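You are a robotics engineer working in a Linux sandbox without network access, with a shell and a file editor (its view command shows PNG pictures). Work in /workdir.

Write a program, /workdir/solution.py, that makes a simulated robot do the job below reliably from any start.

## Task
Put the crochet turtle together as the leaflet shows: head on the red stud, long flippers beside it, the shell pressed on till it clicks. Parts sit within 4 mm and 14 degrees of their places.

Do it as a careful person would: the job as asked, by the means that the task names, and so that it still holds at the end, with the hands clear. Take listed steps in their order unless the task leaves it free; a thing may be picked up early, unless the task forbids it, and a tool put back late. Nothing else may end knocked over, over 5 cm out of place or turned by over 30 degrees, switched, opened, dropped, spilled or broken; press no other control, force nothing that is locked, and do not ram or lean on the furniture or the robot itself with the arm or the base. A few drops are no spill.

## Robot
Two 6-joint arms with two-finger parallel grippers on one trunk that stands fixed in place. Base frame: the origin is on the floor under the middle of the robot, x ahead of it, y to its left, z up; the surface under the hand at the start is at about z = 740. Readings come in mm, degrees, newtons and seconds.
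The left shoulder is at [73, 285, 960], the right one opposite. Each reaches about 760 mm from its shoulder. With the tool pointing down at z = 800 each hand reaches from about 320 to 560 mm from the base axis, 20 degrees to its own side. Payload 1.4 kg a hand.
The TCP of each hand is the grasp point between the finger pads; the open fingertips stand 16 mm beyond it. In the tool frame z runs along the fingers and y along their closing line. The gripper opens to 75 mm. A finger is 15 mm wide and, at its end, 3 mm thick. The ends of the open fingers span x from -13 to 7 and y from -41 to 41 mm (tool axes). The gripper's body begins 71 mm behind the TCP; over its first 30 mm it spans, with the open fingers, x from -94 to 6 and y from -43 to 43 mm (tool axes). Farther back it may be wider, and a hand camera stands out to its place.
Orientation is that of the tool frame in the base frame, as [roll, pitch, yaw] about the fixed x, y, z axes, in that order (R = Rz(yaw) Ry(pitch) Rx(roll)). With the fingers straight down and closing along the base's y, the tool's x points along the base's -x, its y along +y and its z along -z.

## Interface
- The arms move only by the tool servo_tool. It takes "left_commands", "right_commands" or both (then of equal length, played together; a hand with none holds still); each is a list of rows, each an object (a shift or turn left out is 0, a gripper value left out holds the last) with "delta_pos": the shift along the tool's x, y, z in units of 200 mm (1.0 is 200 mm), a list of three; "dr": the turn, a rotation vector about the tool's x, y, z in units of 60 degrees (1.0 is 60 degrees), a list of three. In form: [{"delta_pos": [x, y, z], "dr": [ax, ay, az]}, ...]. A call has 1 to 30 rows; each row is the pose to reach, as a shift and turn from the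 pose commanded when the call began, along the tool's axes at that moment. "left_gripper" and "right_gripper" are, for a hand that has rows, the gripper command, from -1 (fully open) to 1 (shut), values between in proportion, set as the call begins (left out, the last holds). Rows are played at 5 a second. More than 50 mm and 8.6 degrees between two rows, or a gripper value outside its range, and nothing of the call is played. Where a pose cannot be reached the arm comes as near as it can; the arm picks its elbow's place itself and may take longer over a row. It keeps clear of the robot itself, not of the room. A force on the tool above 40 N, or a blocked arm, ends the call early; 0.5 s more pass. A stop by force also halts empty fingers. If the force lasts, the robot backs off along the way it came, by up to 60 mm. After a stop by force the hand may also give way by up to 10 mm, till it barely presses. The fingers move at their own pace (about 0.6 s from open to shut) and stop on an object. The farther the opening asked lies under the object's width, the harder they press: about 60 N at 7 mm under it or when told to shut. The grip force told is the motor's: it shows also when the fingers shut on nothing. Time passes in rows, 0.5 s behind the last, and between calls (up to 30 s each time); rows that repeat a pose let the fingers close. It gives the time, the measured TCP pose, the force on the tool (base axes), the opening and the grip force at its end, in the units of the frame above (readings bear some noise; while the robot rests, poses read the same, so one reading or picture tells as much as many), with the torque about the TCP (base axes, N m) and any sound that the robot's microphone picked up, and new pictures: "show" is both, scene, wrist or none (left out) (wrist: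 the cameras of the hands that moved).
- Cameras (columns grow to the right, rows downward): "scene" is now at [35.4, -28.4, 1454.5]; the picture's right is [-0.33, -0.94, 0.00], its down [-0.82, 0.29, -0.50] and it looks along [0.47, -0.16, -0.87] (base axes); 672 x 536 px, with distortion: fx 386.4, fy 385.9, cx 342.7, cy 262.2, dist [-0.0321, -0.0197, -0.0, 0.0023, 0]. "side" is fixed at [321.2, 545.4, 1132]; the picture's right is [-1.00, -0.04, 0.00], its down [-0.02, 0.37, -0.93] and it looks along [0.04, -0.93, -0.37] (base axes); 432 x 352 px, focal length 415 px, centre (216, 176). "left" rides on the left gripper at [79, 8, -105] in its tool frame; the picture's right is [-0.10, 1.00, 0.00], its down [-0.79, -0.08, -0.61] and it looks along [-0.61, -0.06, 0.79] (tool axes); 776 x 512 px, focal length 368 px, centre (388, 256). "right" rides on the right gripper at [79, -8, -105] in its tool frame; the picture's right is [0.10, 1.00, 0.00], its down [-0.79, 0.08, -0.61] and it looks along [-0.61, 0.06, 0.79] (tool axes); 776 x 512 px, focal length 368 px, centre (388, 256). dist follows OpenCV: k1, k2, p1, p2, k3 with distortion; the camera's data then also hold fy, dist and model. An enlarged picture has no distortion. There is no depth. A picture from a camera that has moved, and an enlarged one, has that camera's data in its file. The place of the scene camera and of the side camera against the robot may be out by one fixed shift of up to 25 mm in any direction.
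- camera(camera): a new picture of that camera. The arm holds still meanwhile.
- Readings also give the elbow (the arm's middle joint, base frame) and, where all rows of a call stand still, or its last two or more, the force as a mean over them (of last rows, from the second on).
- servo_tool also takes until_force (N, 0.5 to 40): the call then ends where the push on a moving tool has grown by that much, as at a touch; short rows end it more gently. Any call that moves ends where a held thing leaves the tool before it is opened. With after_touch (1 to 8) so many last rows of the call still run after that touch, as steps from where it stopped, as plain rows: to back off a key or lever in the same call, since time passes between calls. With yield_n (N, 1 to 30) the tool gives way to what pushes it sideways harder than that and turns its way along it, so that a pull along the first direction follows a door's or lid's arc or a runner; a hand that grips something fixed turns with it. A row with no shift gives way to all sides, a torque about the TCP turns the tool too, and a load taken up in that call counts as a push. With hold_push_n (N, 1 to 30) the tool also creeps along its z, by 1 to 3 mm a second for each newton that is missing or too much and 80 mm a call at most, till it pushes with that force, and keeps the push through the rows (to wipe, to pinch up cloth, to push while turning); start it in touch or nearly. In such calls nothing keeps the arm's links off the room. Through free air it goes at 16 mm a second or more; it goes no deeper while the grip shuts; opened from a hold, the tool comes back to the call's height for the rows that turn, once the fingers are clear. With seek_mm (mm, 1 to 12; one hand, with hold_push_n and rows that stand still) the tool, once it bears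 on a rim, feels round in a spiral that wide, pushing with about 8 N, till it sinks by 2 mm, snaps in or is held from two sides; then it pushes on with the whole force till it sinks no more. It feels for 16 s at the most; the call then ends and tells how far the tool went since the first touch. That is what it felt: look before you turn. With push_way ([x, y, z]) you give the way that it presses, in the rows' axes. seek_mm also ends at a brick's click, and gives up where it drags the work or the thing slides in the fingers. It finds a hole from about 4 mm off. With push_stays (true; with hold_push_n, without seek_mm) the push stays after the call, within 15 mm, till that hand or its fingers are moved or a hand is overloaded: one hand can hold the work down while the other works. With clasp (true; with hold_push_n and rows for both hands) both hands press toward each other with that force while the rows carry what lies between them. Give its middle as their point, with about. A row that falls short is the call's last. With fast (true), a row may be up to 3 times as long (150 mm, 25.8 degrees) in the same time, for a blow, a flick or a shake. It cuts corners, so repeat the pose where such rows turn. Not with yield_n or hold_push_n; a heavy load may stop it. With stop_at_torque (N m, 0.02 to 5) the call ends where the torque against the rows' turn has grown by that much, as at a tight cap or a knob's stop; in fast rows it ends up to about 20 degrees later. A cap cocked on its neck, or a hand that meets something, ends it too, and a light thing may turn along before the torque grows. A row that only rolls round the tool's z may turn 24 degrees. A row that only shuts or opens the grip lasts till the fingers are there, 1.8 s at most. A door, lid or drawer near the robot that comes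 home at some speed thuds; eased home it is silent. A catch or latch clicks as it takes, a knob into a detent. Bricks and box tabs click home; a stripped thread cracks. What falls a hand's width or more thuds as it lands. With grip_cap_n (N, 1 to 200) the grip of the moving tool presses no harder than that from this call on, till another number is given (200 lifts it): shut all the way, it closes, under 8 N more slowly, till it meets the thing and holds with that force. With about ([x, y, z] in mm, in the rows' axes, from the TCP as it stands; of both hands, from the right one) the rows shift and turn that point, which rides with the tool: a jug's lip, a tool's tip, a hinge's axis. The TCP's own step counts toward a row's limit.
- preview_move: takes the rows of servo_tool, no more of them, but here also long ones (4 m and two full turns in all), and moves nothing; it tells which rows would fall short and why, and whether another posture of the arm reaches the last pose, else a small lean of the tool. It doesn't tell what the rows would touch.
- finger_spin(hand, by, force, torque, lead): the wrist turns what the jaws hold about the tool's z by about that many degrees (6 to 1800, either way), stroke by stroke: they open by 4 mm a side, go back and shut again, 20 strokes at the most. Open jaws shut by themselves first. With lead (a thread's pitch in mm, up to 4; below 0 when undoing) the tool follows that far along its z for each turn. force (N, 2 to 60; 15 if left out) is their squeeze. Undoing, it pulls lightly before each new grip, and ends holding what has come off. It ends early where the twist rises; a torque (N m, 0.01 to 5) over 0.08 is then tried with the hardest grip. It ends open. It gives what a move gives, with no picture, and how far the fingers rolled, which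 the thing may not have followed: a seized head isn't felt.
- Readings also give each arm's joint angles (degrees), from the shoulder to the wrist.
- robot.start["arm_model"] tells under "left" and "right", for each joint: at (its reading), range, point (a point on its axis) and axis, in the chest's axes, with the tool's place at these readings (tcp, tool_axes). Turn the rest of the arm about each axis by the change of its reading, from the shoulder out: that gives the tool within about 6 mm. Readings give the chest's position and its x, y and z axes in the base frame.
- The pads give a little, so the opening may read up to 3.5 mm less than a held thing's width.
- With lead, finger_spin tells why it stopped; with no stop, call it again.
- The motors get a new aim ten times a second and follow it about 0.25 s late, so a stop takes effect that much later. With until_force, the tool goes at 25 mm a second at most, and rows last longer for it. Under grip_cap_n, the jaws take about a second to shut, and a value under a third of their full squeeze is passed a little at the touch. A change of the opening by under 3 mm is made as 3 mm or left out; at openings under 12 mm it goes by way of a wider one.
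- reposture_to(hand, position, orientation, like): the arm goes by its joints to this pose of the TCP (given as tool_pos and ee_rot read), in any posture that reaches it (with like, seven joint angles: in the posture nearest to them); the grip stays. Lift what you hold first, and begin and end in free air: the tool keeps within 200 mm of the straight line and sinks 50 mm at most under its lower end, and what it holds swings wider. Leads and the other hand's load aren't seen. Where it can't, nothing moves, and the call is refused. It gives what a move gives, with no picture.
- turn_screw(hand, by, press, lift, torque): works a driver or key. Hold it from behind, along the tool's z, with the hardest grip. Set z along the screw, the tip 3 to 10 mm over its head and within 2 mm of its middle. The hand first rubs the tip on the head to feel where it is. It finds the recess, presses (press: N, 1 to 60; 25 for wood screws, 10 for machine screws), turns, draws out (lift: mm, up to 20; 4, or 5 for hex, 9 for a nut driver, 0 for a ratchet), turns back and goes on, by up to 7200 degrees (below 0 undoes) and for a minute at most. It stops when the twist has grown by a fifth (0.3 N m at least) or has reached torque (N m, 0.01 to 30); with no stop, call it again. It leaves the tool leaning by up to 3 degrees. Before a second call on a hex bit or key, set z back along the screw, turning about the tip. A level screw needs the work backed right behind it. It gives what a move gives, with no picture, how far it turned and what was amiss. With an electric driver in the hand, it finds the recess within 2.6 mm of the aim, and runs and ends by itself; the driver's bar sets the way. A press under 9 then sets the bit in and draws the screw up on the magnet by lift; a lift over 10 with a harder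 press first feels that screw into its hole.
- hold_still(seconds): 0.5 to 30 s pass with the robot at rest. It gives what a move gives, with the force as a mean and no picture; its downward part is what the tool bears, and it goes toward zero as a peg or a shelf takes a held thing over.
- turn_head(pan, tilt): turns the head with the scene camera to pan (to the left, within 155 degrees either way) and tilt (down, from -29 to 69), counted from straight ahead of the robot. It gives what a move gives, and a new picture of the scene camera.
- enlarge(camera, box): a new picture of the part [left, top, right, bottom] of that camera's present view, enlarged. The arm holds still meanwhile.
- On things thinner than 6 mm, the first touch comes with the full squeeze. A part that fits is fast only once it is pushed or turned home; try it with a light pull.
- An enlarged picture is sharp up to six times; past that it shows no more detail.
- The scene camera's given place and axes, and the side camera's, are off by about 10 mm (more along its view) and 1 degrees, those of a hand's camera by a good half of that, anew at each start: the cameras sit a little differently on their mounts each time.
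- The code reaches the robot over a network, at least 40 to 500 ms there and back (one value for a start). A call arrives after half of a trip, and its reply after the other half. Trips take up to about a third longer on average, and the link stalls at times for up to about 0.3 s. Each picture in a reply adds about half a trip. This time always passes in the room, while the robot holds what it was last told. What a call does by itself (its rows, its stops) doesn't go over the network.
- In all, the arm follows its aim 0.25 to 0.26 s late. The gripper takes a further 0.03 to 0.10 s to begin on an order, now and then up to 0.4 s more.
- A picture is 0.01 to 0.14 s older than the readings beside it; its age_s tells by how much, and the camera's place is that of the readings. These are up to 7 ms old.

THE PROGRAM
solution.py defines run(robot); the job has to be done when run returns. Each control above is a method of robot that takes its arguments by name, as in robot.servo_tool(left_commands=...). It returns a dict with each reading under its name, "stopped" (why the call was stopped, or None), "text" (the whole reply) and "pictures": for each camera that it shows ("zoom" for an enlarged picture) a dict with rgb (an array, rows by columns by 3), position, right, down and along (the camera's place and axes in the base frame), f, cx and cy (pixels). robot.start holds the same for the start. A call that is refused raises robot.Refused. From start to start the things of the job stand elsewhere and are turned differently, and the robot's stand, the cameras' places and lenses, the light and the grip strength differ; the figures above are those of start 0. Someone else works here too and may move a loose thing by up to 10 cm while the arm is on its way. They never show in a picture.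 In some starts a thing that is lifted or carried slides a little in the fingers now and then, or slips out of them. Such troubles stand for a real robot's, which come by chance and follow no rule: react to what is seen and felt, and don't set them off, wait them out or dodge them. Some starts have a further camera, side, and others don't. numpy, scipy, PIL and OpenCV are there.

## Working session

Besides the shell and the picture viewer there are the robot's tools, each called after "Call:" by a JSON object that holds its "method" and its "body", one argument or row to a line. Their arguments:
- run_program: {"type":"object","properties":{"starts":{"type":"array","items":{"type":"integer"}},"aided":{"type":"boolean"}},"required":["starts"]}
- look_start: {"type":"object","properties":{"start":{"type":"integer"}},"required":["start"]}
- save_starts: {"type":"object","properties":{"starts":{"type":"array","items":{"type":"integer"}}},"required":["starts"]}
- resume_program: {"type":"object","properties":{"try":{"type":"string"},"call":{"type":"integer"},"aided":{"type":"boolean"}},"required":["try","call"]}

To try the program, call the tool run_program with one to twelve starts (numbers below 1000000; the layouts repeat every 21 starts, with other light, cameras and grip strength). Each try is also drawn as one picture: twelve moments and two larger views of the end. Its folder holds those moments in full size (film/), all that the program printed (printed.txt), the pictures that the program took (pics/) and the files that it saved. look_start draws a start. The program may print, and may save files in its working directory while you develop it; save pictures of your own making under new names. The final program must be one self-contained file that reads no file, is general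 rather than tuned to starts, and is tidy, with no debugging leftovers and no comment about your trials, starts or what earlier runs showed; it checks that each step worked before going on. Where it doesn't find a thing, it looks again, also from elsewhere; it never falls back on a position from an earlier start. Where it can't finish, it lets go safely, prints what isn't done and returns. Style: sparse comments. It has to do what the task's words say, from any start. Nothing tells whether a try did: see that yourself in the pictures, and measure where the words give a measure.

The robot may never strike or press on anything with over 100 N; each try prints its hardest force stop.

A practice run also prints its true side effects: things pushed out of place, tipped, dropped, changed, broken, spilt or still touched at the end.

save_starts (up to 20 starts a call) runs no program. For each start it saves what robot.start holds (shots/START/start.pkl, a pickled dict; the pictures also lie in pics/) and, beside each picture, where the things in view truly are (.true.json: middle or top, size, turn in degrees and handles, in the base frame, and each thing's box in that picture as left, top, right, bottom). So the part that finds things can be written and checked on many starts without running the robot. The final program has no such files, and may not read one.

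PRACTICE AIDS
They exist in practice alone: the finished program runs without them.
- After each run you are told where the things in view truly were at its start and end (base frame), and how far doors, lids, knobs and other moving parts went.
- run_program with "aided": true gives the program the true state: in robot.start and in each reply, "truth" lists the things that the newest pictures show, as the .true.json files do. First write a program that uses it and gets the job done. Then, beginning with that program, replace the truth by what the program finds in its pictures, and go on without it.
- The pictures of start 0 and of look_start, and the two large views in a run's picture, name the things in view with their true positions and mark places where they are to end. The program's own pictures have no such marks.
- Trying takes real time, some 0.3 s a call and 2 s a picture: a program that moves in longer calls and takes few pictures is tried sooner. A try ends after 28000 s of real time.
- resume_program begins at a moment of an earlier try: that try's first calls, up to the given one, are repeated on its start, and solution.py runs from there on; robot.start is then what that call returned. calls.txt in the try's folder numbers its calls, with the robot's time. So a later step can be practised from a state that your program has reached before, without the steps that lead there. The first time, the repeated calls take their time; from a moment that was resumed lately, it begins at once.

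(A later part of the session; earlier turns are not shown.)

Call:
{"method": "run_program", "body": {
  "starts": [67,68,69,70,71,72,73,74,75,76,77,78]
}}

```text
start 67: the program ran to its end; ended at 619 s after 400 calls; force stops 0; side effects: none; picture: runs/026_start67/film.png
truly, at the start (base frame, mm): turtle belly middle [367.0, -229.0, 757.0], turned -102.0 degrees; turtle head middle [332.0, -383.0, 758.0], turned -42.0 degrees; turtle tail middle [540.0, 80.0, 748.0], turned -120.0 degrees; long flipper middle [324.0, 89.0, 749.0], turned 104.0 degrees; short flipper middle [380.0, -23.0, 750.0], turned 143.0 degrees; long flipper middle [422.0, -370.0, 749.0], turned -94.0 degrees; short flipper middle [284.0, -104.0, 750.0], turned 85.0 degrees; turtle shell middle [543.0, -357.0, 770.0], turned -52.0 degrees; skein middle [415.0, 415.0, 753.0], turned -60.0 degrees
truly, at the end (base frame, mm): turtle belly middle [378.0, -141.0, 757.0], turned 136.0 degrees; turtle head middle [326.0, -92.0, 759.0], turned 137.0 degrees; turtle tail middle [427.0, -188.0, 748.0], turned -44.0 degrees; long flipper middle [300.0, -156.0, 749.0], turned -170.0 degrees; short flipper middle [444.0, -134.0, 750.0], turned 6.0 degrees; long flipper middle [389.0, -62.0, 749.0], turned 82.0 degrees; short flipper middle [373.0, -209.0, 750.0], turned -93.0 degrees; turtle shell middle [378.0, -141.0, 792.0], turned -102.0 degrees; skein middle [415.0, 415.0, 753.0], turned -60.0 degrees; skein middle [495.0, 415.0, 753.0], turned -20.0 degrees; teal kit box right front ear middle [354.0, 510.0, 741.0], turned to -0.0 degrees (shut 90.0, open 0.0)
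truly, parts that move: teal kit box right front ear turns from 90 (shut) to 0 (open) degrees: -0 at the start, -0 to -0 on the way, -0 at the end; teal kit box right side turns from 90 (shut) to 0 (open) degrees: 0 at the start, 0 to 0 on the way, 0 at the end; teal kit box right back ear turns from 90 (shut) to 0 (open) degrees: 0 at the start, 0 to 0 on the way, 0 at the end
The turtle is finished.

start 68: the program ran to its end; ended at 685 s after 411 calls; force stops 0; side effects: none; picture: runs/026_start68/film.png
truly, at the start (base frame, mm): turtle belly middle [447.0, -50.0, 757.0], turned -94.0 degrees; turtle head middle [286.0, -57.0, 758.0], turned 166.0 degrees; turtle tail middle [422.0, 247.0, 748.0], turned -160.0 degrees; long flipper middle [305.0, 255.0, 749.0], turned 84.0 degrees; short flipper middle [401.0, 85.0, 750.0], turned 178.0 degrees; long flipper middle [326.0, -174.0, 749.0], turned 123.0 degrees; short flipper middle [260.0, 110.0, 750.0], turned -98.0 degrees; turtle shell middle [488.0, -240.0, 770.0], turned -108.0 degrees; skein middle [365.0, 565.0, 753.0], turned -60.0 degrees; leaflet middle [698.0, -70.0, 873.0], turned -91.0 degrees; skein middle [445.0, 565.0, 753.0], turned -20.0 degrees; leaflet middle [689.0, 380.0, 873.0], turned -90.0 degrees; skein middle [525.0, 565.0, 753.0], turned 20.0 degrees
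truly, at the end (base frame, mm): turtle belly middle [388.0, 34.0, 757.0], turned 79.0 degrees; turtle head middle [402.0, 105.0, 759.0], turned 77.0 degrees; turtle tail middle [375.0, -32.0, 748.0], turned -100.0 degrees; long flipper middle [460.0, 68.0, 749.0], turned 26.0 degrees; short flipper middle [431.0, -17.0, 750.0], turned -47.0 degrees; long flipper middle [334.0, 93.0, 749.0], turned 130.0 degrees; short flipper middle [329.0, 2.0, 750.0], turned -152.0 degrees; turtle shell middle [388.0, 34.0, 792.0], turned 43.0 degrees
truly, parts that move: teal kit box right side turns from 90 (shut) to 0 (open) degrees: 0 at the start, 0 to 0 on the way, 0 at the end; teal kit box right front ear turns from 90 (shut) to 0 (open) degrees: -0 at the start, -0 to -0 on the way, -0 at the end; teal kit box right back ear turns from 90 (shut) to 0 (open) degrees: 0 at the start, 0 to 0 on the way, 0 at the end; teal kit box right lid wing turns from 90 (shut) to 0 (open) degrees: 0 at the start, 0 to 0 on the way, 0 at the end
Trouble: the head isn't where it was seen
The turtle is finished.

start 69: the program ran to its end; ended at 456 s after 347 calls; force stops 0; side effects: none; picture: runs/026_start69/film.png
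truly, at the start (base frame, mm): turtle belly middle [503.0, 196.0, 757.0], turned -175.0 degrees; turtle head middle [261.0, -279.0, 758.0], turned 8.0 degrees; turtle tail middle [395.0, 0.0, 748.0], turned -97.0 degrees; long flipper middle [252.0, 140.0, 749.0], turned 33.0 degrees; short flipper middle [464.0, 69.0, 750.0], turned -114.0 degrees; long flipper middle [370.0, -205.0, 749.0], turned -177.0 degrees; short flipper middle [283.0, -12.0, 750.0], turned 113.0 degrees; turtle shell middle [459.0, -354.0, 770.0], turned -78.0 degrees; skein middle [365.0, 515.0, 753.0], turned -60.0 degrees; skein middle [445.0, 515.0, 753.0], turned -20.0 degrees; leaflet middle [686.0, -193.0, 873.0], turned -92.0 degrees; leaflet middle [689.0, 330.0, 873.0], turned -90.0 degrees; skein middle [525.0, 515.0, 753.0], turned 20.0 degrees; teal kit box right front ear middle [303.0, 610.0, 741.0], turned to -0.0 degrees (shut 90.0, open 0.0); teal kit box right side middle [398.0, 610.0, 741.0], turned to 0.0 degrees (shut 90.0, open 0.0)
truly, at the end (base frame, mm): turtle belly middle [396.0, -55.0, 757.0], turned -88.0 degrees; turtle head middle [400.0, -127.0, 759.0], turned -87.0 degrees; turtle tail middle [394.0, 12.0, 748.0], turned 92.0 degrees; long flipper middle [333.0, -105.0, 749.0], turned -143.0 degrees; short flipper middle [446.0, -10.0, 750.0], turned 42.0 degrees; long flipper middle [462.0, -100.0, 749.0], turned -34.0 degrees; short flipper middle [344.0, -14.0, 750.0], turned 142.0 degrees; turtle shell middle [396.0, -55.0, 792.0], turned -38.0 degrees; skein middle [365.0, 515.0, 753.0], turned -60.0 degrees
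truly, parts that move: teal kit box right front ear turns from 90 (shut) to 0 (open) degrees: -0 at the start, -0 to -0 on the way, -0 at the end; teal kit box right side turns from 90 (shut) to 0 (open) degrees: 0 at the start, 0 to 0 on the way, 0 at the end; teal kit box right back ear turns from 90 (shut) to 0 (open) degrees: 0 at the start, 0 to 0 on the way, 0 at the end; teal kit box right lid wing turns from 90 (shut) to 0 (open) degrees: 0 at the start, 0 to 0 on the way, 0 at the end
The turtle is finished.

start 70: the program ran to its end; ended at 767 s after 452 calls; force stops 0; side effects: none; picture: runs/026_start70/film.png
truly, at the start (base frame, mm): turtle belly middle [533.0, -202.0, 757.0], turned -88.0 degrees; turtle head middle [366.0, -393.0, 758.0], turned -66.0 degrees; turtle tail middle [593.0, -86.0, 748.0], turned -165.0 degrees; long flipper middle [550.0, 29.0, 749.0], turned 95.0 degrees; short flipper middle [489.0, -36.0, 750.0], turned 85.0 degrees; long flipper middle [387.0, -241.0, 749.0], turned 65.0 degrees; short flipper middle [366.0, -93.0, 750.0], turned 10.0 degrees; turtle shell middle [596.0, -429.0, 770.0], turned -63.0 degrees
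truly, at the end (base frame, mm): turtle belly middle [392.0, -43.0, 757.0], turned -80.0 degrees; turtle head middle [403.0, -114.0, 760.0], turned -82.0 degrees; turtle tail middle [381.0, 24.0, 748.0], turned 100.0 degrees; long flipper middle [336.0, -100.0, 749.0], turned -135.0 degrees; short flipper middle [334.0, -9.0, 750.0], turned 150.0 degrees; long flipper middle [463.0, -78.0, 749.0], turned -27.0 degrees; short flipper middle [435.0, 8.0, 750.0], turned 51.0 degrees; turtle shell middle [392.0, -43.0, 792.0], turned -23.0 degrees; skein middle [465.0, 415.0, 753.0], turned -60.0 degrees
truly, parts that move: teal kit box right front ear turns from 90 (shut) to 0 (open) degrees: -0 at the start, -0 to -0 on the way, -0 at the end; teal kit box right side turns from 90 (shut) to 0 (open) degrees: 0 at the start, 0 to 0 on the way, 0 at the end; teal kit box right back ear turns from 90 (shut) to 0 (open) degrees: 0 at the start, 0 to 0 on the way, 0 at the end; teal kit box right lid wing turns from 90 (shut) to 0 (open) degrees: 0 at the start, 0 to 0 on the way, 0 at the end
Trouble: the long flipper isn't where it was seen
The turtle is finished.

start 71: the program ran to its end; ended at 612 s after 405 calls; force stops 0; side effects: none; picture: runs/026_start71/film.png
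truly, at the start (base frame, mm): turtle belly middle [550.0, -88.0, 757.0], turned -84.0 degrees; turtle head middle [348.0, -232.0, 758.0], turned -149.0 degrees; turtle tail middle [431.0, -120.0, 748.0], turned -113.0 degrees; long flipper middle [291.0, 47.0, 749.0], turned 60.0 degrees; short flipper middle [458.0, 9.0, 750.0], turned -1.0 degrees; long flipper middle [402.0, -393.0, 749.0], turned -137.0 degrees; short flipper middle [386.0, 17.0, 750.0], turned 90.0 degrees; turtle shell middle [535.0, -242.0, 770.0], turned -173.0 degrees; leaflet middle [739.0, -130.0, 873.0], turned -90.0 degrees
truly, at the end (base frame, mm): turtle belly middle [368.0, -138.0, 757.0], turned -40.0 degrees; turtle head middle [423.0, -184.0, 759.0], turned -39.0 degrees; turtle tail middle [315.0, -94.0, 748.0], turned 141.0 degrees; long flipper middle [446.0, -119.0, 749.0], turned 14.0 degrees; short flipper middle [302.0, -150.0, 750.0], turned -170.0 degrees; long flipper middle [364.0, -218.0, 749.0], turned -93.0 degrees; short flipper middle [367.0, -71.0, 750.0], turned 90.0 degrees; turtle shell middle [368.0, -138.0, 792.0], turned -43.0 degrees; skein middle [415.0, 515.0, 753.0], turned -60.0 degrees
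The turtle is finished.

start 72: the program ran to its end; ended at 648 s after 456 calls; force stops 0; side effects: none; picture: runs/026_start72/film.png
truly, at the start (base frame, mm): turtle belly middle [501.0, -103.0, 757.0], turned -123.0 degrees; turtle head middle [322.0, -242.0, 758.0], turned -91.0 degrees; turtle tail middle [403.0, -252.0, 748.0], turned 174.0 degrees; long flipper middle [400.0, 49.0, 749.0], turned 169.0 degrees; short flipper middle [537.0, 45.0, 750.0], turned 88.0 degrees; long flipper middle [356.0, -358.0, 749.0], turned 77.0 degrees; short flipper middle [316.0, -63.0, 750.0], turned 0.0 degrees; turtle shell middle [533.0, -343.0, 770.0], turned -101.0 degrees
truly, at the end (base frame, mm): turtle belly middle [377.0, 50.0, 757.0], turned 83.0 degrees; turtle head middle [386.0, 121.0, 759.0], turned 81.0 degrees; turtle tail middle [369.0, -17.0, 748.0], turned -96.0 degrees; long flipper middle [447.0, 88.0, 749.0], turned 29.0 degrees; short flipper middle [422.0, 1.0, 750.0], turned -47.0 degrees; long flipper middle [320.0, 106.0, 749.0], turned 136.0 degrees; short flipper middle [321.0, 14.0, 750.0], turned -147.0 degrees; turtle shell middle [377.0, 50.0, 792.0], turned -41.0 degrees; skein middle [415.0, 465.0, 753.0], turned -60.0 degrees; skein middle [495.0, 465.0, 753.0], turned -20.0 degrees
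truly, parts that move: teal kit box right front ear turns from 90 (shut) to 0 (open) degrees: -0 at the start, -0 to -0 on the way, -0 at the end; teal kit box right side turns from 90 (shut) to 0 (open) degrees: 0 at the start, 0 to 0 on the way, 0 at the end
The turtle is finished.

start 73: the program ran to its end; ended at 540 s after 405 calls; force stops 0; side effects: none; picture: runs/026_start73/film.png
truly, at the start (base frame, mm): turtle belly middle [409.0, -110.0, 757.0], turned -155.0 degrees; turtle head middle [241.0, -439.0, 758.0], turned 97.0 degrees; turtle tail middle [401.0, 152.0, 748.0], turned -35.0 degrees; long flipper middle [264.0, 78.0, 749.0], turned 89.0 degrees; short flipper middle [327.0, 32.0, 750.0], turned 95.0 degrees; long flipper middle [342.0, -261.0, 749.0], turned -159.0 degrees; short flipper middle [269.0, -121.0, 750.0], turned -16.0 degrees; turtle shell middle [488.0, -335.0, 770.0], turned -178.0 degrees; leaflet middle [680.0, -202.0, 873.0], turned -91.0 degrees; leaflet middle [689.0, 280.0, 873.0], turned -90.0 degrees; skein middle [365.0, 465.0, 753.0], turned -60.0 degrees
truly, at the end (base frame, mm): turtle belly middle [382.0, -120.0, 757.0], turned 136.0 degrees; turtle head middle [331.0, -71.0, 759.0], turned 136.0 degrees; turtle tail middle [431.0, -167.0, 748.0], turned -43.0 degrees; long flipper middle [395.0, -41.0, 749.0], turned 81.0 degrees; short flipper middle [377.0, -187.0, 750.0], turned -94.0 degrees; long flipper middle [304.0, -134.0, 749.0], turned -171.0 degrees; short flipper middle [449.0, -113.0, 750.0], turned 6.0 degrees; turtle shell middle [382.0, -120.0, 792.0], turned -148.0 degrees; skein middle [365.0, 465.0, 753.0], turned -60.0 degrees; skein middle [445.0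, 465.0, 753.0], turned -20.0 degrees
truly, parts that move: teal kit box right side turns from 90 (shut) to 0 (open) degrees: 0 at the start, 0 to 0 on the way, 0 at the end; teal kit box right back ear turns from 90 (shut) to 0 (open) degrees: 0 at the start, 0 to 0 on the way, 0 at the end; teal kit box right front ear turns from 90 (shut) to 0 (open) degrees: -0 at the start, -0 to -0 on the way, -0 at the end
The turtle is finished.

start 74: the program ran to its end; ended at 519 s after 391 calls; force stops 0; side effects: none; picture: runs/026_start74/film.png
truly, at the start (base frame, mm): turtle belly middle [331.0, -147.0, 757.0], turned 8.0 degrees; turtle head middle [226.0, -353.0, 758.0], turned -72.0 degrees; turtle tail middle [464.0, 24.0, 748.0], turned -173.0 degrees; long flipper middle [340.0, 15.0, 749.0], turned 67.0 degrees; short flipper middle [377.0, 184.0, 750.0], turned -112.0 degrees; long flipper middle [444.0, -209.0, 749.0], turned -96.0 degrees; short flipper middle [216.0, 9.0, 750.0], turned -132.0 degrees; turtle shell middle [442.0, -358.0, 770.0], turned -54.0 degrees; leaflet middle [639.0, -180.0, 873.0], turned -90.0 degrees; leaflet middle [639.0, 280.0, 873.0], turned -90.0 degrees; skein middle [315.0, 465.0, 753.0], turned -60.0 degrees; skein middle [395.0, 465.0, 753.0], turned -20.0 degrees
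truly, at the end (base frame, mm): turtle belly middle [366.0, -132.0, 757.0], turned -39.0 degrees; turtle head middle [422.0, -177.0, 759.0], turned -39.0 degrees; turtle tail middle [314.0, -89.0, 748.0], turned 140.0 degrees; long flipper middle [443.0, -112.0, 749.0], turned 14.0 degrees; short flipper middle [365.0, -65.0, 750.0], turned 90.0 degrees; long flipper middle [362.0, -212.0, 749.0], turned -93.0 degrees; short flipper middle [300.0, -145.0, 750.0], turned -170.0 degrees; turtle shell middle [366.0, -132.0, 792.0], turned -24.0 degrees; skein middle [315.0, 465.0, 753.0], turned -60.0 degrees; skein middle [395.0, 465.0, 753.0], turned -20.0 degrees; skein middle [475.0, 465.0, 753.0], turned 20.0 degrees; leaflet middle [639.0, 280.0, 873.0], turned -90.0 degrees
truly, parts that move: teal kit box right side turns from 90 (shut) to 0 (open) degrees: 0 at the start, 0 to 0 on the way, 0 at the end; teal kit box right back ear turns from 90 (shut) to 0 (open) degrees: 0 at the start, 0 to 0 on the way, 0 at the end; teal kit box right front ear turns from 90 (shut) to 0 (open) degrees: -0 at the start, -0 to -0 on the way, -0 at the end; teal kit box right lid wing turns from 90 (shut) to 0 (open) degrees: 0 at the start, 0 to 0 on the way, 0 at the end
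The turtle is finished.

start 75: the program ran to its end; ended at 482 s after 382 calls; force stops 0; side effects: none; picture: runs/026_start75/film.png
truly, at the start (base frame, mm): turtle belly middle [412.0, -49.0, 757.0], turned -71.0 degrees; turtle head middle [249.0, -235.0, 758.0], turned 37.0 degrees; turtle tail middle [463.0, 189.0, 748.0], turned -8.0 degrees; long flipper middle [379.0, 231.0, 749.0], turned -83.0 degrees; short flipper middle [492.0, 95.0, 750.0], turned 142.0 degrees; long flipper middle [351.0, -262.0, 749.0], turned -73.0 degrees; short flipper middle [275.0, 66.0, 750.0], turned 172.0 degrees; turtle shell middle [481.0, -290.0, 770.0], turned 106.0 degrees; leaflet middle [689.0, -80.0, 873.0], turned -90.0 degrees; leaflet middle [689.0, 380.0, 873.0], turned -90.0 degrees; skein middle [365.0, 565.0, 753.0], turned -60.0 degrees
truly, at the end (base frame, mm): turtle belly middle [386.0, -26.0, 757.0], turned -79.0 degrees; turtle head middle [400.0, -96.0, 759.0], turned -79.0 degrees; turtle tail middle [372.0, 41.0, 748.0], turned 101.0 degrees; long flipper middle [331.0, -85.0, 749.0], turned -133.0 degrees; short flipper middle [427.0, 26.0, 750.0], turned 50.0 degrees; long flipper middle [459.0, -59.0, 749.0], turned -24.0 degrees; short flipper middle [326.0, 6.0, 750.0], turned 152.0 degrees; turtle shell middle [386.0, -26.0, 792.0], turned 146.0 degrees
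truly, parts that move: teal kit box right side turns from 90 (shut) to 0 (open) degrees: 0 at the start, 0 to 0 on the way, 0 at the end; teal kit box right front ear turns from 90 (shut) to 0 (open) degrees: -0 at the start, -0 to -0 on the way, -0 at the end; teal kit box right back ear turns from 90 (shut) to 0 (open) degrees: 0 at the start, 0 to 0 on the way, 0 at the end
The turtle is finished.

start 76: the program ran to its end; ended at 465 s after 356 calls; force stops 0; side effects: none; picture: runs/026_start76/film.png
truly, at the start (base frame, mm): turtle belly middle [489.0, 31.0, 757.0], turned 173.0 degrees; turtle head middle [396.0, -187.0, 758.0], turned 69.0 degrees; turtle tail middle [326.0, -64.0, 748.0], turned -11.0 degrees; long flipper middle [320.0, 187.0, 749.0], turned 0.0 degrees; short flipper middle [428.0, 189.0, 750.0], turned -8.0 degrees; long flipper middle [508.0, -121.0, 749.0], turned -45.0 degrees; short flipper middle [310.0, 99.0, 750.0], turned -108.0 degrees; turtle shell middle [529.0, -248.0, 770.0], turned -2.0 degrees
truly, at the end (base frame, mm): turtle belly middle [380.0, -21.0, 757.0], turned 104.0 degrees; turtle head middle [363.0, 49.0, 759.0], turned 104.0 degrees; turtle tail middle [397.0, -86.0, 748.0], turned -76.0 degrees; long flipper middle [431.0, 41.0, 749.0], turned 52.0 degrees; short flipper middle [341.0, -75.0, 750.0], turned -127.0 degrees; long flipper middle [306.0, 9.0, 749.0], turned 158.0 degrees; short flipper middle [440.0, -50.0, 750.0], turned -25.0 degrees; turtle shell middle [380.0, -21.0, 792.0], turned 98.0 degrees
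The turtle is finished.

start 77: the program ran to its end; ended at 448 s after 344 calls; force stops 0; side effects: none; picture: runs/026_start77/film.png
truly, at the start (base frame, mm): turtle belly middle [460.0, -100.0, 757.0], turned 88.0 degrees; turtle head middle [274.0, -252.0, 758.0], turned -119.0 degrees; turtle tail middle [445.0, 35.0, 748.0], turned 156.0 degrees; long flipper middle [331.0, 36.0, 749.0], turned 42.0 degrees; short flipper middle [374.0, 158.0, 750.0], turned 60.0 degrees; long flipper middle [366.0, -294.0, 749.0], turned -94.0 degrees; short flipper middle [321.0, -75.0, 750.0], turned 135.0 degrees; turtle shell middle [487.0, -276.0, 770.0], turned 82.0 degrees; leaflet middle [680.0, -163.0, 873.0], turned -92.0 degrees; skein middle [365.0, 515.0, 753.0], turned -60.0 degrees; leaflet middle [689.0, 330.0, 873.0], turned -90.0 degrees
truly, at the end (base frame, mm): turtle belly middle [379.0, -99.0, 757.0], turned -24.0 degrees; turtle head middle [444.0, -129.0, 759.0], turned -24.0 degrees; turtle tail middle [316.0, -71.0, 748.0], turned 156.0 degrees; long flipper middle [448.0, -60.0, 749.0], turned 30.0 degrees; short flipper middle [318.0, -129.0, 750.0], turned -154.0 degrees; long flipper middle [396.0, -178.0, 749.0], turned -77.0 degrees; short flipper middle [361.0, -34.0, 750.0], turned 106.0 degrees; turtle shell middle [379.0, -99.0, 792.0], turned 112.0 degrees; skein middle [365.0, 515.0, 753.0], turned -60.0 degrees; skein middle [445.0, 515.0, 753.0], turned -20.0 degrees
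truly, parts that move: teal kit box right side turns from 90 (shut) to 0 (open) degrees: 0 at the start, 0 to 0 on the way, 0 at the end; teal kit box right front ear turns from 90 (shut) to 0 (open) degrees: -0 at the start, -0 to -0 on the way, -0 at the end
Trouble: the short flipper isn't where it was seen
The turtle is finished.

start 78: the program ran to its end; ended at 498 s after 379 calls; force stops 0; side effects: none; picture: runs/026_start78/film.png
truly, at the start (base frame, mm): turtle belly middle [460.0, -18.0, 757.0], turned 2.0 degrees; turtle head middle [340.0, -276.0, 758.0], turned -102.0 degrees; turtle tail middle [569.0, 130.0, 748.0], turned -85.0 degrees; long flipper middle [385.0, 250.0, 749.0], turned -92.0 degrees; short flipper middle [457.0, 103.0, 750.0], turned 23.0 degrees; long flipper middle [426.0, -201.0, 749.0], turned -103.0 degrees; short flipper middle [341.0, 29.0, 750.0], turned -84.0 degrees; turtle shell middle [533.0, -259.0, 770.0], turned 91.0 degrees; skein middle [415.0, 515.0, 753.0], turned -60.0 degrees; skein middle [495.0, 515.0, 753.0], turned -20.0 degrees; leaflet middle [739.0, 330.0, 873.0], turned -90.0 degrees; skein middle [575.0, 515.0, 753.0], turned 20.0 degrees; leaflet middle [736.0, -137.0, 873.0], turned -90.0 degrees
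truly, at the end (base frame, mm): turtle belly middle [379.0, -41.0, 757.0], turned -79.0 degrees; turtle head middle [393.0, -110.0, 759.0], turned -79.0 degrees; turtle tail middle [367.0, 26.0, 748.0], turned 99.0 degrees; long flipper middle [325.0, -98.0, 749.0], turned -134.0 degrees; short flipper middle [322.0, -6.0, 750.0], turned 147.0 degrees; long flipper middle [452.0, -74.0, 749.0], turned -24.0 degrees; short flipper middle [423.0, 11.0, 750.0], turned 49.0 degrees; turtle shell middle [379.0, -41.0, 792.0], turned 30.0 degrees
truly, parts that move: teal kit box right front ear turns from 90 (shut) to 0 (open) degrees: -0 at the start, -0 to -0 on the way, -0 at the end; teal kit box right side turns from 90 (shut) to 0 (open) degrees: 0 at the start, 0 to 0 on the way, 0 at the end; teal kit box right back ear turns from 90 (shut) to 0 (open) degrees: 0 at the start, 0 to 0 on the way, 0 at the end; teal kit box right lid wing turns from 90 (shut) to 0 (open) degrees: 0 at the start, 0 to 0 on the way, 0 at the end
The turtle is finished.
```

```bash
cd /workdir && ls runs/026_start68 runs/026_start68/film && cat > /tmp/ends.py <<'EOF'
import numpy as np
# belly, head, tail, long, short, long, short, shell (x, y, z, yaw) as the run told them
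E = {
67: [(378,-141,757,136),(326,-92,759,137),(427,-188,748,-44),(300,-156,749,-170),(444,-134,750,6),(389,-62,749,82),(373,-209,750,-93),(378,-141,792,0)],
68: [(388,34,757,79),(402,105,759,77),(375,-32,748,-100),(460,68,749,26),(431,-17,750,-47),(334,93,749,130),(329,2,750,-152),(388,34,792,0)],
69: [(396,-55,757,-88),(400,-127,759,-87),(394,12,748,92),(333,-105,749,-143),(446,-10,750,42),(462,-100,749,-34),(344,-14,750,142),(396,-55,792,0)],
70: [(392,-43,757,-80),(403,-114,760,-82),(381,24,748,100),(336,-100,749,-135),(334,-9,750,150),(463,-78,749,-27),(435,8,750,51),(392,-43,792,0)],
71: [(368,-138,757,-40),(423,-184,759,-39),(315,-94,748,141),(446,-119,749,14),(302,-150,750,-170),(364,-218,749,-93),(367,-71,750,90),(368,-138,792,0)],
72: [(377,50,757,83),(386,121,759,81),(369,-17,748,-96),(447,88,749,29),(422,1,750,-47),(320,106,749,136),(321,14,750,-147),(377,50,792,0)],
73: [(382,-120,757,136),(331,-71,759,136),(431,-167,748,-43),(395,-41,749,81),(377,-187,750,-94),(304,-134,749,-171),(449,-113,750,6),(382,-120,792,0)],
74: [(366,-132,757,-39),(422,-177,759,-39),(314,-89,748,140),(443,-112,749,14),(365,-65,750,90),(362,-212,749,-93),(300,-145,750,-170),(366,-132,792,0)],
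75: [(386,-26,757,-79),(400,-96,759,-79),(372,41,748,101),(331,-85,749,-133),(427,26,750,50),(459,-59,749,-24),(326,6,750,152),(386,-26,792,0)],
76: [(380,-21,757,104),(363,49,759,104),(397,-86,748,-76),(431,41,749,52),(341,-75,750,-127),(306,9,749,158),(440,-50,750,-25),(380,-21,792,0)],
77: [(379,-99,757,-24),(444,-129,759,-24),(316,-71,748,156),(448,-60,749,30),(318,-129,750,-154),(396,-178,749,-77),(361,-34,750,106),(379,-99,792,0)],
78: [(379,-41,757,-79),(393,-110,759,-79),(367,26,748,99),(325,-98,749,-134),(322,-6,750,147),(452,-74,749,-24),(423,11,750,49),(379,-41,792,0)],
}
wrap=lambda a:(a+180)%360-180
K=[("head",31.7,(0,)),("tail",28.4,(180,)),("long",40.3,(54,-54)),("short",27.3,(130,-130)),("long",40.3,(54,-54)),("short",27.3,(130,-130))]
for s,e in E.items():
    b=e[0]; out=[]; used=[]
    for (k,r,angs),p in zip(K,e[1:7]):
        best=min((np.hypot(p[0]-b[0]-(40+r)*np.cos(np.radians(b[3]+a)),p[1]-b[1]-(40+r)*np.sin(np.radians(b[3]+a))),abs(wrap(p[3]-b[3]-a)),a) for a in angs)
        out.append(best[:2]); used.append(best[2])
    o=np.array(out)
    print(s,"worst mm %.1f"%o[:,0].max(),"worst deg",o[:,1].max(),"seats",len(set(used)),"shell",np.hypot(e[7][0]-b[0],e[7][1]-b[1]),e[7][2])
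EOF
python /tmp/ends.py; for d in runs/026_*; do echo $d $(cat $d/printed.txt | tr '\n' '|') snaps: $(grep -ciE 'snap|click' $d/calls.txt) thuds: $(grep -ci 'thud' $d/calls.txt); done; head -5 runs/026_start68/calls.txt
```

```text
runs/026_start68:
calls.txt
film
film.png
pics
printed.txt
solution.py

runs/026_start68/film:
00_0s.png
01_21s.png
02_55s.png
03_97s.png
04_127s.png
05_165s.png
06_212s.png
07_265s.png
08_338s.png
09_466s.png
10_579s.png
11_685s.png
67 worst mm 1.5 worst deg 1.0 seats 6 shell 0.0 792
68 worst mm 1.5 worst deg 4.0 seats 6 shell 0.0 792
69 worst mm 1.5 worst deg 1.0 seats 6 shell 0.0 792
70 worst mm 1.5 worst deg 2.0 seats 6 shell 0.0 792
71 worst mm 1.6 worst deg 1.0 seats 6 shell 0.0 792
72 worst mm 2.1 worst deg 2.0 seats 6 shell 0.0 792
73 worst mm 1.9 worst deg 1.0 seats 6 shell 0.0 792
74 worst mm 1.2 worst deg 1.0 seats 6 shell 0.0 792
75 worst mm 1.4 worst deg 1.0 seats 6 shell 0.0 792
76 worst mm 1.4 worst deg 2.0 seats 6 shell 0.0 792
77 worst mm 1.3 worst deg 1.0 seats 6 shell 0.0 792
78 worst mm 3.0 worst deg 4.0 seats 6 shell 0.0 792
runs/026_start67 The turtle is finished.| snaps: 0 thuds: 0
runs/026_start68 Trouble: the head isn't where it was seen|The turtle is finished.| snaps: 0 thuds: 0
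runs/026_start69 The turtle is finished.| snaps: 0 thuds: 0
runs/026_start70 Trouble: the long flipper isn't where it was seen|The turtle is finished.| snaps: 0 thuds: 0
runs/026_start71 The turtle is finished.| snaps: 0 thuds: 0
runs/026_start72 The turtle is finished.| snaps: 0 thuds: 0
runs/026_start73 The turtle is finished.| snaps: 0 thuds: 0
runs/026_start74 The turtle is finished.| snaps: 0 thuds: 0
runs/026_start75 The turtle is finished.| snaps: 0 thuds: 0
runs/026_start76 The turtle is finished.| snaps: 0 thuds: 0
runs/026_start77 Trouble: the short flipper isn't where it was seen|The turtle is finished.| snaps: 0 thuds: 0
runs/026_start78 The turtle is finished.| snaps: 0 thuds: 0
1 3.0 s servo_tool
2 6.8 s servo_tool
3 7.1 s enlarge
4 7.7 s enlarge
5 9.5 s turn_head
```

View /workdir/runs/026_start68/film.png

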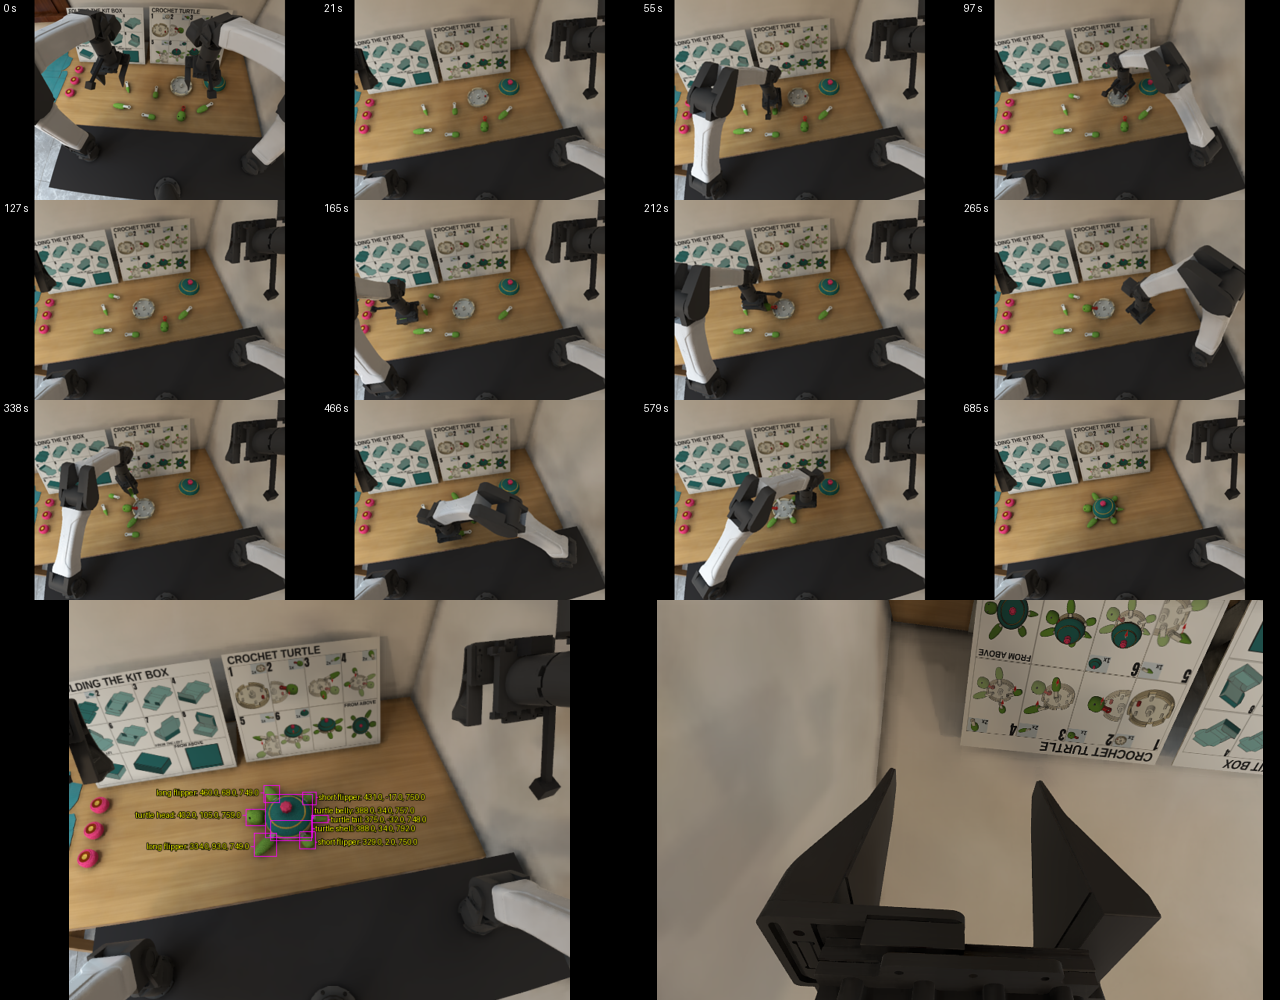

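Call:
{"method": "run_program", "body": {
  "starts": [79,80,81,82,83,84,85,86,87]
}}

```text
start 79: the program ran to its end; ended at 582 s after 410 calls; force stops 0; side effects: none; picture: runs/027_start79/film.png
truly, at the start (base frame, mm): turtle belly middle [331.0, -47.0, 757.0], turned 87.0 degrees; turtle head middle [330.0, -165.0, 758.0], turned 172.0 degrees; turtle tail middle [220.0, -26.0, 748.0], turned 86.0 degrees; long flipper middle [330.0, 246.0, 749.0], turned 164.0 degrees; short flipper middle [473.0, 67.0, 750.0], turned 50.0 degrees; long flipper middle [287.0, -278.0, 749.0], turned -155.0 degrees; short flipper middle [360.0, 124.0, 750.0], turned -29.0 degrees; turtle shell middle [485.0, -240.0, 770.0], turned -172.0 degrees; leaflet middle [680.0, -155.0, 873.0], turned -91.0 degrees
truly, at the end (base frame, mm): turtle belly middle [365.0, -22.0, 757.0], turned -81.0 degrees; turtle head middle [378.0, -93.0, 759.0], turned -79.0 degrees; turtle tail middle [355.0, 45.0, 748.0], turned 99.0 degrees; long flipper middle [436.0, -58.0, 749.0], turned -27.0 degrees; short flipper middle [409.0, 28.0, 750.0], turned 49.0 degrees; long flipper middle [308.0, -79.0, 749.0], turned -135.0 degrees; short flipper middle [307.0, 13.0, 750.0], turned 150.0 degrees; turtle shell middle [365.0, -22.0, 792.0], turned -131.0 degrees
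truly, parts that move: teal kit box right front ear turns from 90 (shut) to 0 (open) degrees: -0 at the start, -0 to -0 on the way, -0 at the end; teal kit box right side turns from 90 (shut) to 0 (open) degrees: 0 at the start, 0 to 0 on the way, 0 at the end; teal kit box right back ear turns from 90 (shut) to 0 (open) degrees: 0 at the start, 0 to 0 on the way, 0 at the end
The turtle is finished.

start 80: the program ran to its end; ended at 702 s after 405 calls; force stops 0; side effects: none; picture: runs/027_start80/film.png
truly, at the start (base frame, mm): turtle belly middle [535.0, -23.0, 757.0], turned -88.0 degrees; turtle head middle [462.0, -151.0, 758.0], turned 18.0 degrees; turtle tail middle [570.0, 193.0, 748.0], turned 44.0 degrees; long flipper middle [342.0, 189.0, 749.0], turned 114.0 degrees; short flipper middle [433.0, 60.0, 750.0], turned -72.0 degrees; long flipper middle [375.0, -257.0, 749.0], turned 80.0 degrees; short flipper middle [336.0, -45.0, 750.0], turned 133.0 degrees; turtle shell middle [553.0, -332.0, 770.0], turned 179.0 degrees; skein middle [415.0, 565.0, 753.0], turned -60.0 degrees; leaflet middle [741.0, -99.0, 873.0], turned -91.0 degrees; skein middle [495.0, 565.0, 753.0], turned -20.0 degrees; leaflet middle [739.0, 380.0, 873.0], turned -90.0 degrees
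truly, at the end (base frame, mm): turtle belly middle [387.0, -26.0, 757.0], turned -82.0 degrees; turtle head middle [397.0, -97.0, 759.0], turned -82.0 degrees; turtle tail middle [377.0, 42.0, 748.0], turned 98.0 degrees; long flipper middle [329.0, -82.0, 749.0], turned -136.0 degrees; short flipper middle [432.0, 23.0, 750.0], turned 48.0 degrees; long flipper middle [458.0, -63.0, 749.0], turned -28.0 degrees; short flipper middle [330.0, 9.0, 750.0], turned 149.0 degrees; turtle shell middle [387.0, -26.0, 792.0], turned 159.0 degrees
truly, parts that move: teal kit box right front ear turns from 90 (shut) to 0 (open) degrees: -0 at the start, -0 to -0 on the way, -0 at the end
The turtle is finished.

start 81: the program ran to its end; ended at 599 s after 456 calls; force stops 0; side effects: none; picture: runs/027_start81/film.png
truly, at the start (base frame, mm): turtle belly middle [324.0, -238.0, 757.0], turned -10.0 degrees; turtle head middle [336.0, -372.0, 758.0], turned 35.0 degrees; turtle tail middle [424.0, -108.0, 748.0], turned -81.0 degrees; long flipper middle [376.0, 8.0, 749.0], turned -86.0 degrees; short flipper middle [570.0, 37.0, 750.0], turned 27.0 degrees; long flipper middle [535.0, -300.0, 749.0], turned 75.0 degrees; short flipper middle [510.0, -123.0, 750.0], turned 148.0 degrees; turtle shell middle [491.0, -431.0, 770.0], turned 177.0 degrees
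truly, at the end (base frame, mm): turtle belly middle [381.0, -128.0, 757.0], turned -40.0 degrees; turtle head middle [437.0, -175.0, 759.0], turned -40.0 degrees; turtle tail middle [330.0, -84.0, 748.0], turned 140.0 degrees; long flipper middle [376.0, -209.0, 749.0], turned -93.0 degrees; short flipper middle [315.0, -140.0, 750.0], turned -170.0 degrees; long flipper middle [459.0, -109.0, 749.0], turned 14.0 degrees; short flipper middle [381.0, -62.0, 750.0], turned 91.0 degrees; turtle shell middle [381.0, -128.0, 792.0], turned -132.0 degrees; skein middle [415.0, 415.0, 753.0], turned -60.0 degrees; skein middle [495.0, 415.0, 753.0], turned -20.0 degrees; teal kit box right front ear middle [354.0, 510.0, 741.0], turned to -0.0 degrees (shut 90.0, open 0.0)
truly, parts that move: teal kit box right front ear turns from 90 (shut) to 0 (open) degrees: -0 at the start, -0 to -0 on the way, -0 at the end; teal kit box right side turns from 90 (shut) to 0 (open) degrees: 0 at the start, 0 to 0 on the way, 0 at the end; teal kit box right back ear turns from 90 (shut) to 0 (open) degrees: 0 at the start, 0 to 0 on the way, 0 at the end
The turtle is finished.

start 82: the program ran to its end; ended at 868 s after 510 calls; force stops 0; side effects: none; picture: runs/027_start82/film.png
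truly, at the start (base frame, mm): turtle belly middle [579.0, -101.0, 757.0], turned 3.0 degrees; turtle head middle [425.0, -410.0, 758.0], turned 61.0 degrees; turtle tail middle [372.0, 115.0, 748.0], turned 118.0 degrees; long flipper middle [422.0, -72.0, 749.0], turned -130.0 degrees; short flipper middle [554.0, 38.0, 750.0], turned 97.0 degrees; long flipper middle [565.0, -279.0, 749.0], turned 175.0 degrees; short flipper middle [454.0, -187.0, 750.0], turned 142.0 degrees; turtle shell middle [579.0, -399.0, 770.0], turned 149.0 degrees; skein middle [465.0, 415.0, 753.0], turned -60.0 degrees
truly, at the end (base frame, mm): turtle belly middle [379.0, -43.0, 757.0], turned -81.0 degrees; turtle head middle [390.0, -114.0, 759.0], turned -82.0 degrees; turtle tail middle [367.0, 24.0, 748.0], turned 100.0 degrees; long flipper middle [450.0, -79.0, 749.0], turned -28.0 degrees; short flipper middle [321.0, -9.0, 750.0], turned 150.0 degrees; long flipper middle [323.0, -99.0, 749.0], turned -134.0 degrees; short flipper middle [423.0, 7.0, 750.0], turned 49.0 degrees; turtle shell middle [379.0, -43.0, 792.0], turned 89.0 degrees; skein middle [465.0, 415.0, 753.0], turned -60.0 degrees
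truly, parts that move: teal kit box right side turns from 90 (shut) to 0 (open) degrees: 0 at the start, 0 to 0 on the way, 0 at the end; teal kit box right front ear turns from 90 (shut) to 0 (open) degrees: -0 at the start, -0 to -0 on the way, -0 at the end; teal kit box right back ear turns from 90 (shut) to 0 (open) degrees: 0 at the start, 0 to 0 on the way, 0 at the end
Trouble: the belly wasn't found
Trouble: the belly wasn't found
Trouble: the belly has been moved
Trouble: the belly has been moved
Trouble: the belly has been moved
The turtle is finished.

start 83: the program ran to its end; ended at 608 s after 394 calls; force stops 0; side effects: none; picture: runs/027_start83/film.png
truly, at the start (base frame, mm): turtle belly middle [472.0, -140.0, 757.0], turned 25.0 degrees; turtle head middle [335.0, -232.0, 758.0], turned 95.0 degrees; turtle tail middle [479.0, 128.0, 748.0], turned 159.0 degrees; long flipper middle [326.0, 166.0, 749.0], turned 108.0 degrees; short flipper middle [414.0, 26.0, 750.0], turned 87.0 degrees; long flipper middle [292.0, -357.0, 749.0], turned -69.0 degrees; short flipper middle [320.0, -99.0, 750.0], turned -161.0 degrees; turtle shell middle [480.0, -355.0, 770.0], turned -51.0 degrees; skein middle [365.0, 415.0, 753.0], turned -60.0 degrees; skein middle [445.0, 415.0, 753.0], turned -20.0 degrees; leaflet middle [689.0, -230.0, 873.0], turned -90.0 degrees; leaflet middle [689.0, 230.0, 873.0], turned -90.0 degrees; skein middle [525.0, 415.0, 753.0], turned 20.0 degrees
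truly, at the end (base frame, mm): turtle belly middle [372.0, -101.0, 757.0], turned -24.0 degrees; turtle head middle [438.0, -131.0, 759.0], turned -25.0 degrees; turtle tail middle [310.0, -73.0, 748.0], turned 156.0 degrees; long flipper middle [388.0, -180.0, 749.0], turned -78.0 degrees; short flipper middle [312.0, -131.0, 750.0], turned -154.0 degrees; long flipper middle [441.0, -61.0, 749.0], turned 30.0 degrees; short flipper middle [354.0, -37.0, 750.0], turned 106.0 degrees; turtle shell middle [372.0, -101.0, 792.0], turned -20.0 degrees; skein middle [365.0, 415.0, 753.0], turned -60.0 degrees; skein middle [445.0, 415.0, 753.0], turned -20.0 degrees; teal kit box right front ear middle [304.0, 510.0, 741.0], turned to -0.0 degrees (shut 90.0, open 0.0); skein middle [525.0, 415.0, 753.0], turned 20.0 degrees
truly, parts that move: teal kit box right front ear turns from 90 (shut) to 0 (open) degrees: -0 at the start, -0 to -0 on the way, -0 at the end; teal kit box right side turns from 90 (shut) to 0 (open) degrees: 0 at the start, 0 to 0 on the way, 0 at the end; teal kit box right back ear turns from 90 (shut) to 0 (open) degrees: 0 at the start, 0 to 0 on the way, 0 at the end; teal kit box right lid wing turns from 90 (shut) to 0 (open) degrees: 0 at the start, 0 to 0 on the way, 0 at the end
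Trouble: the belly isn't where it was seen
The turtle is finished.

start 84: the program ran to its end; ended at 692 s after 415 calls; force stops 0; side effects: none; picture: runs/027_start84/film.png
truly, at the start (base frame, mm): turtle belly middle [493.0, -253.0, 757.0], turned 90.0 degrees; turtle head middle [359.0, -263.0, 758.0], turned -155.0 degrees; turtle tail middle [456.0, -30.0, 748.0], turned -171.0 degrees; long flipper middle [350.0, 76.0, 749.0], turned 91.0 degrees; short flipper middle [419.0, -106.0, 750.0], turned 22.0 degrees; long flipper middle [333.0, -392.0, 749.0], turned -114.0 degrees; short flipper middle [317.0, -88.0, 750.0], turned 46.0 degrees; turtle shell middle [546.0, -454.0, 770.0], turned 151.0 degrees; leaflet middle [739.0, -230.0, 873.0], turned -90.0 degrees; skein middle [415.0, 415.0, 753.0], turned -60.0 degrees
truly, at the end (base frame, mm): turtle belly middle [396.0, 33.0, 757.0], turned 79.0 degrees; turtle head middle [410.0, 103.0, 759.0], turned 78.0 degrees; turtle tail middle [383.0, -34.0, 748.0], turned -101.0 degrees; long flipper middle [342.0, 92.0, 749.0], turned 130.0 degrees; short flipper middle [438.0, -18.0, 750.0], turned -49.0 degrees; long flipper middle [469.0, 67.0, 749.0], turned 26.0 degrees; short flipper middle [337.0, 1.0, 750.0], turned -152.0 degrees; turtle shell middle [396.0, 33.0, 792.0], turned -139.0 degrees; skein middle [415.0, 415.0, 753.0], turned -60.0 degrees; skein middle [495.0, 415.0, 753.0], turned -20.0 degrees; teal kit box right front ear middle [354.0, 510.0, 741.0], turned to -0.0 degrees (shut 90.0, open 0.0)
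truly, parts that move: teal kit box right front ear turns from 90 (shut) to 0 (open) degrees: -0 at the start, -0 to -0 on the way, -0 at the end; teal kit box right side turns from 90 (shut) to 0 (open) degrees: 0 at the start, 0 to 0 on the way, 0 at the end; teal kit box right back ear turns from 90 (shut) to 0 (open) degrees: 0 at the start, 0 to 0 on the way, 0 at the end; teal kit box right lid wing turns from 90 (shut) to 0 (open) degrees: 0 at the start, 0 to 0 on the way, 0 at the end
The turtle is finished.

start 85: the program ran to its end; ended at 520 s after 347 calls; force stops 0; side effects: none; picture: runs/027_start85/film.png
truly, at the start (base frame, mm): turtle belly middle [456.0, -68.0, 757.0], turned -135.0 degrees; turtle head middle [335.0, -282.0, 758.0], turned 17.0 degrees; turtle tail middle [599.0, 19.0, 748.0], turned 90.0 degrees; long flipper middle [320.0, 16.0, 749.0], turned 68.0 degrees; short flipper middle [416.0, 101.0, 750.0], turned 40.0 degrees; long flipper middle [418.0, -301.0, 749.0], turned -94.0 degrees; short flipper middle [308.0, -84.0, 750.0], turned -177.0 degrees; turtle shell middle [529.0, -371.0, 770.0], turned -76.0 degrees
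truly, at the end (base frame, mm): turtle belly middle [391.0, -45.0, 757.0], turned -81.0 degrees; turtle head middle [403.0, -116.0, 759.0], turned -80.0 degrees; turtle tail middle [382.0, 22.0, 748.0], turned 98.0 degrees; long flipper middle [335.0, -102.0, 749.0], turned -135.0 degrees; short flipper middle [436.0, 4.0, 750.0], turned 48.0 degrees; long flipper middle [462.0, -82.0, 749.0], turned -27.0 degrees; short flipper middle [334.0, -11.0, 750.0], turned 149.0 degrees; turtle shell middle [391.0, -45.0, 792.0], turned 24.0 degrees; skein middle [415.0, 465.0, 753.0], turned -60.0 degrees; skein middle [495.0, 465.0, 753.0], turned -20.0 degrees
truly, parts that move: teal kit box right side turns from 90 (shut) to 0 (open) degrees: 0 at the start, 0 to 0 on the way, 0 at the end
Trouble: the short flipper isn't where it was seen
The turtle is finished.

start 86: the program ran to its end; ended at 630 s after 407 calls; force stops 0; side effects: none; picture: runs/027_start86/film.png
truly, at the start (base frame, mm): turtle belly middle [444.0, 17.0, 757.0], turned -84.0 degrees; turtle head middle [343.0, -334.0, 758.0], turned 114.0 degrees; turtle tail middle [577.0, 11.0, 748.0], turned -5.0 degrees; long flipper middle [339.0, 202.0, 749.0], turned -21.0 degrees; short flipper middle [563.0, 157.0, 750.0], turned -125.0 degrees; long flipper middle [390.0, -128.0, 749.0], turned 89.0 degrees; short flipper middle [308.0, 29.0, 750.0], turned 148.0 degrees; turtle shell middle [523.0, -246.0, 770.0], turned -167.0 degrees; skein middle [415.0, 565.0, 753.0], turned -60.0 degrees; leaflet middle [739.0, -80.0, 873.0], turned -90.0 degrees; skein middle [495.0, 565.0, 753.0], turned -20.0 degrees
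truly, at the end (base frame, mm): turtle belly middle [378.0, 33.0, 757.0], turned 80.0 degrees; turtle head middle [391.0, 103.0, 759.0], turned 80.0 degrees; turtle tail middle [367.0, -34.0, 748.0], turned -99.0 degrees; long flipper middle [450.0, 67.0, 749.0], turned 26.0 degrees; short flipper middle [321.0, 0.0, 750.0], turned -150.0 degrees; long flipper middle [323.0, 91.0, 749.0], turned 133.0 degrees; short flipper middle [422.0, -18.0, 750.0], turned -48.0 degrees; turtle shell middle [378.0, 33.0, 792.0], turned 153.0 degrees
The turtle is finished.

start 87: the program ran to its end; ended at 616 s after 430 calls; force stops 0; side effects: none; picture: runs/027_start87/film.png
truly, at the start (base frame, mm): turtle belly middle [421.0, -79.0, 757.0], turned -28.0 degrees; turtle head middle [262.0, -284.0, 758.0], turned 148.0 degrees; turtle tail middle [496.0, 88.0, 748.0], turned -152.0 degrees; long flipper middle [277.0, 176.0, 749.0], turned -143.0 degrees; short flipper middle [391.0, 72.0, 750.0], turned -84.0 degrees; long flipper middle [280.0, -176.0, 749.0], turned -132.0 degrees; short flipper middle [284.0, -37.0, 750.0], turned 25.0 degrees; turtle shell middle [481.0, -351.0, 770.0], turned 179.0 degrees; leaflet middle [678.0, -163.0, 873.0], turned -85.0 degrees; leaflet middle [689.0, 330.0, 873.0], turned -90.0 degrees; skein middle [365.0, 515.0, 753.0], turned -60.0 degrees; skein middle [445.0, 515.0, 753.0], turned -20.0 degrees; skein middle [525.0, 515.0, 753.0], turned 20.0 degrees
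truly, at the end (base frame, mm): turtle belly middle [371.0, -39.0, 757.0], turned -15.0 degrees; turtle head middle [440.0, -58.0, 759.0], turned -15.0 degrees; turtle tail middle [305.0, -22.0, 748.0], turned 165.0 degrees; long flipper middle [433.0, 10.0, 749.0], turned 38.0 degrees; short flipper middle [316.0, -77.0, 750.0], turned -146.0 degrees; long flipper middle [399.0, -115.0, 749.0], turned -69.0 degrees; short flipper middle [343.0, 22.0, 750.0], turned 114.0 degrees; turtle shell middle [371.0, -39.0, 792.0], turned -141.0 degrees; skein middle [365.0, 515.0, 753.0], turned -60.0 degrees
truly, parts that move: teal kit box right front ear turns from 90 (shut) to 0 (open) degrees: -0 at the start, -0 to -0 on the way, -0 at the end; teal kit box right side turns from 90 (shut) to 0 (open) degrees: 0 at the start, 0 to 0 on the way, 0 at the end
The turtle is finished.
```

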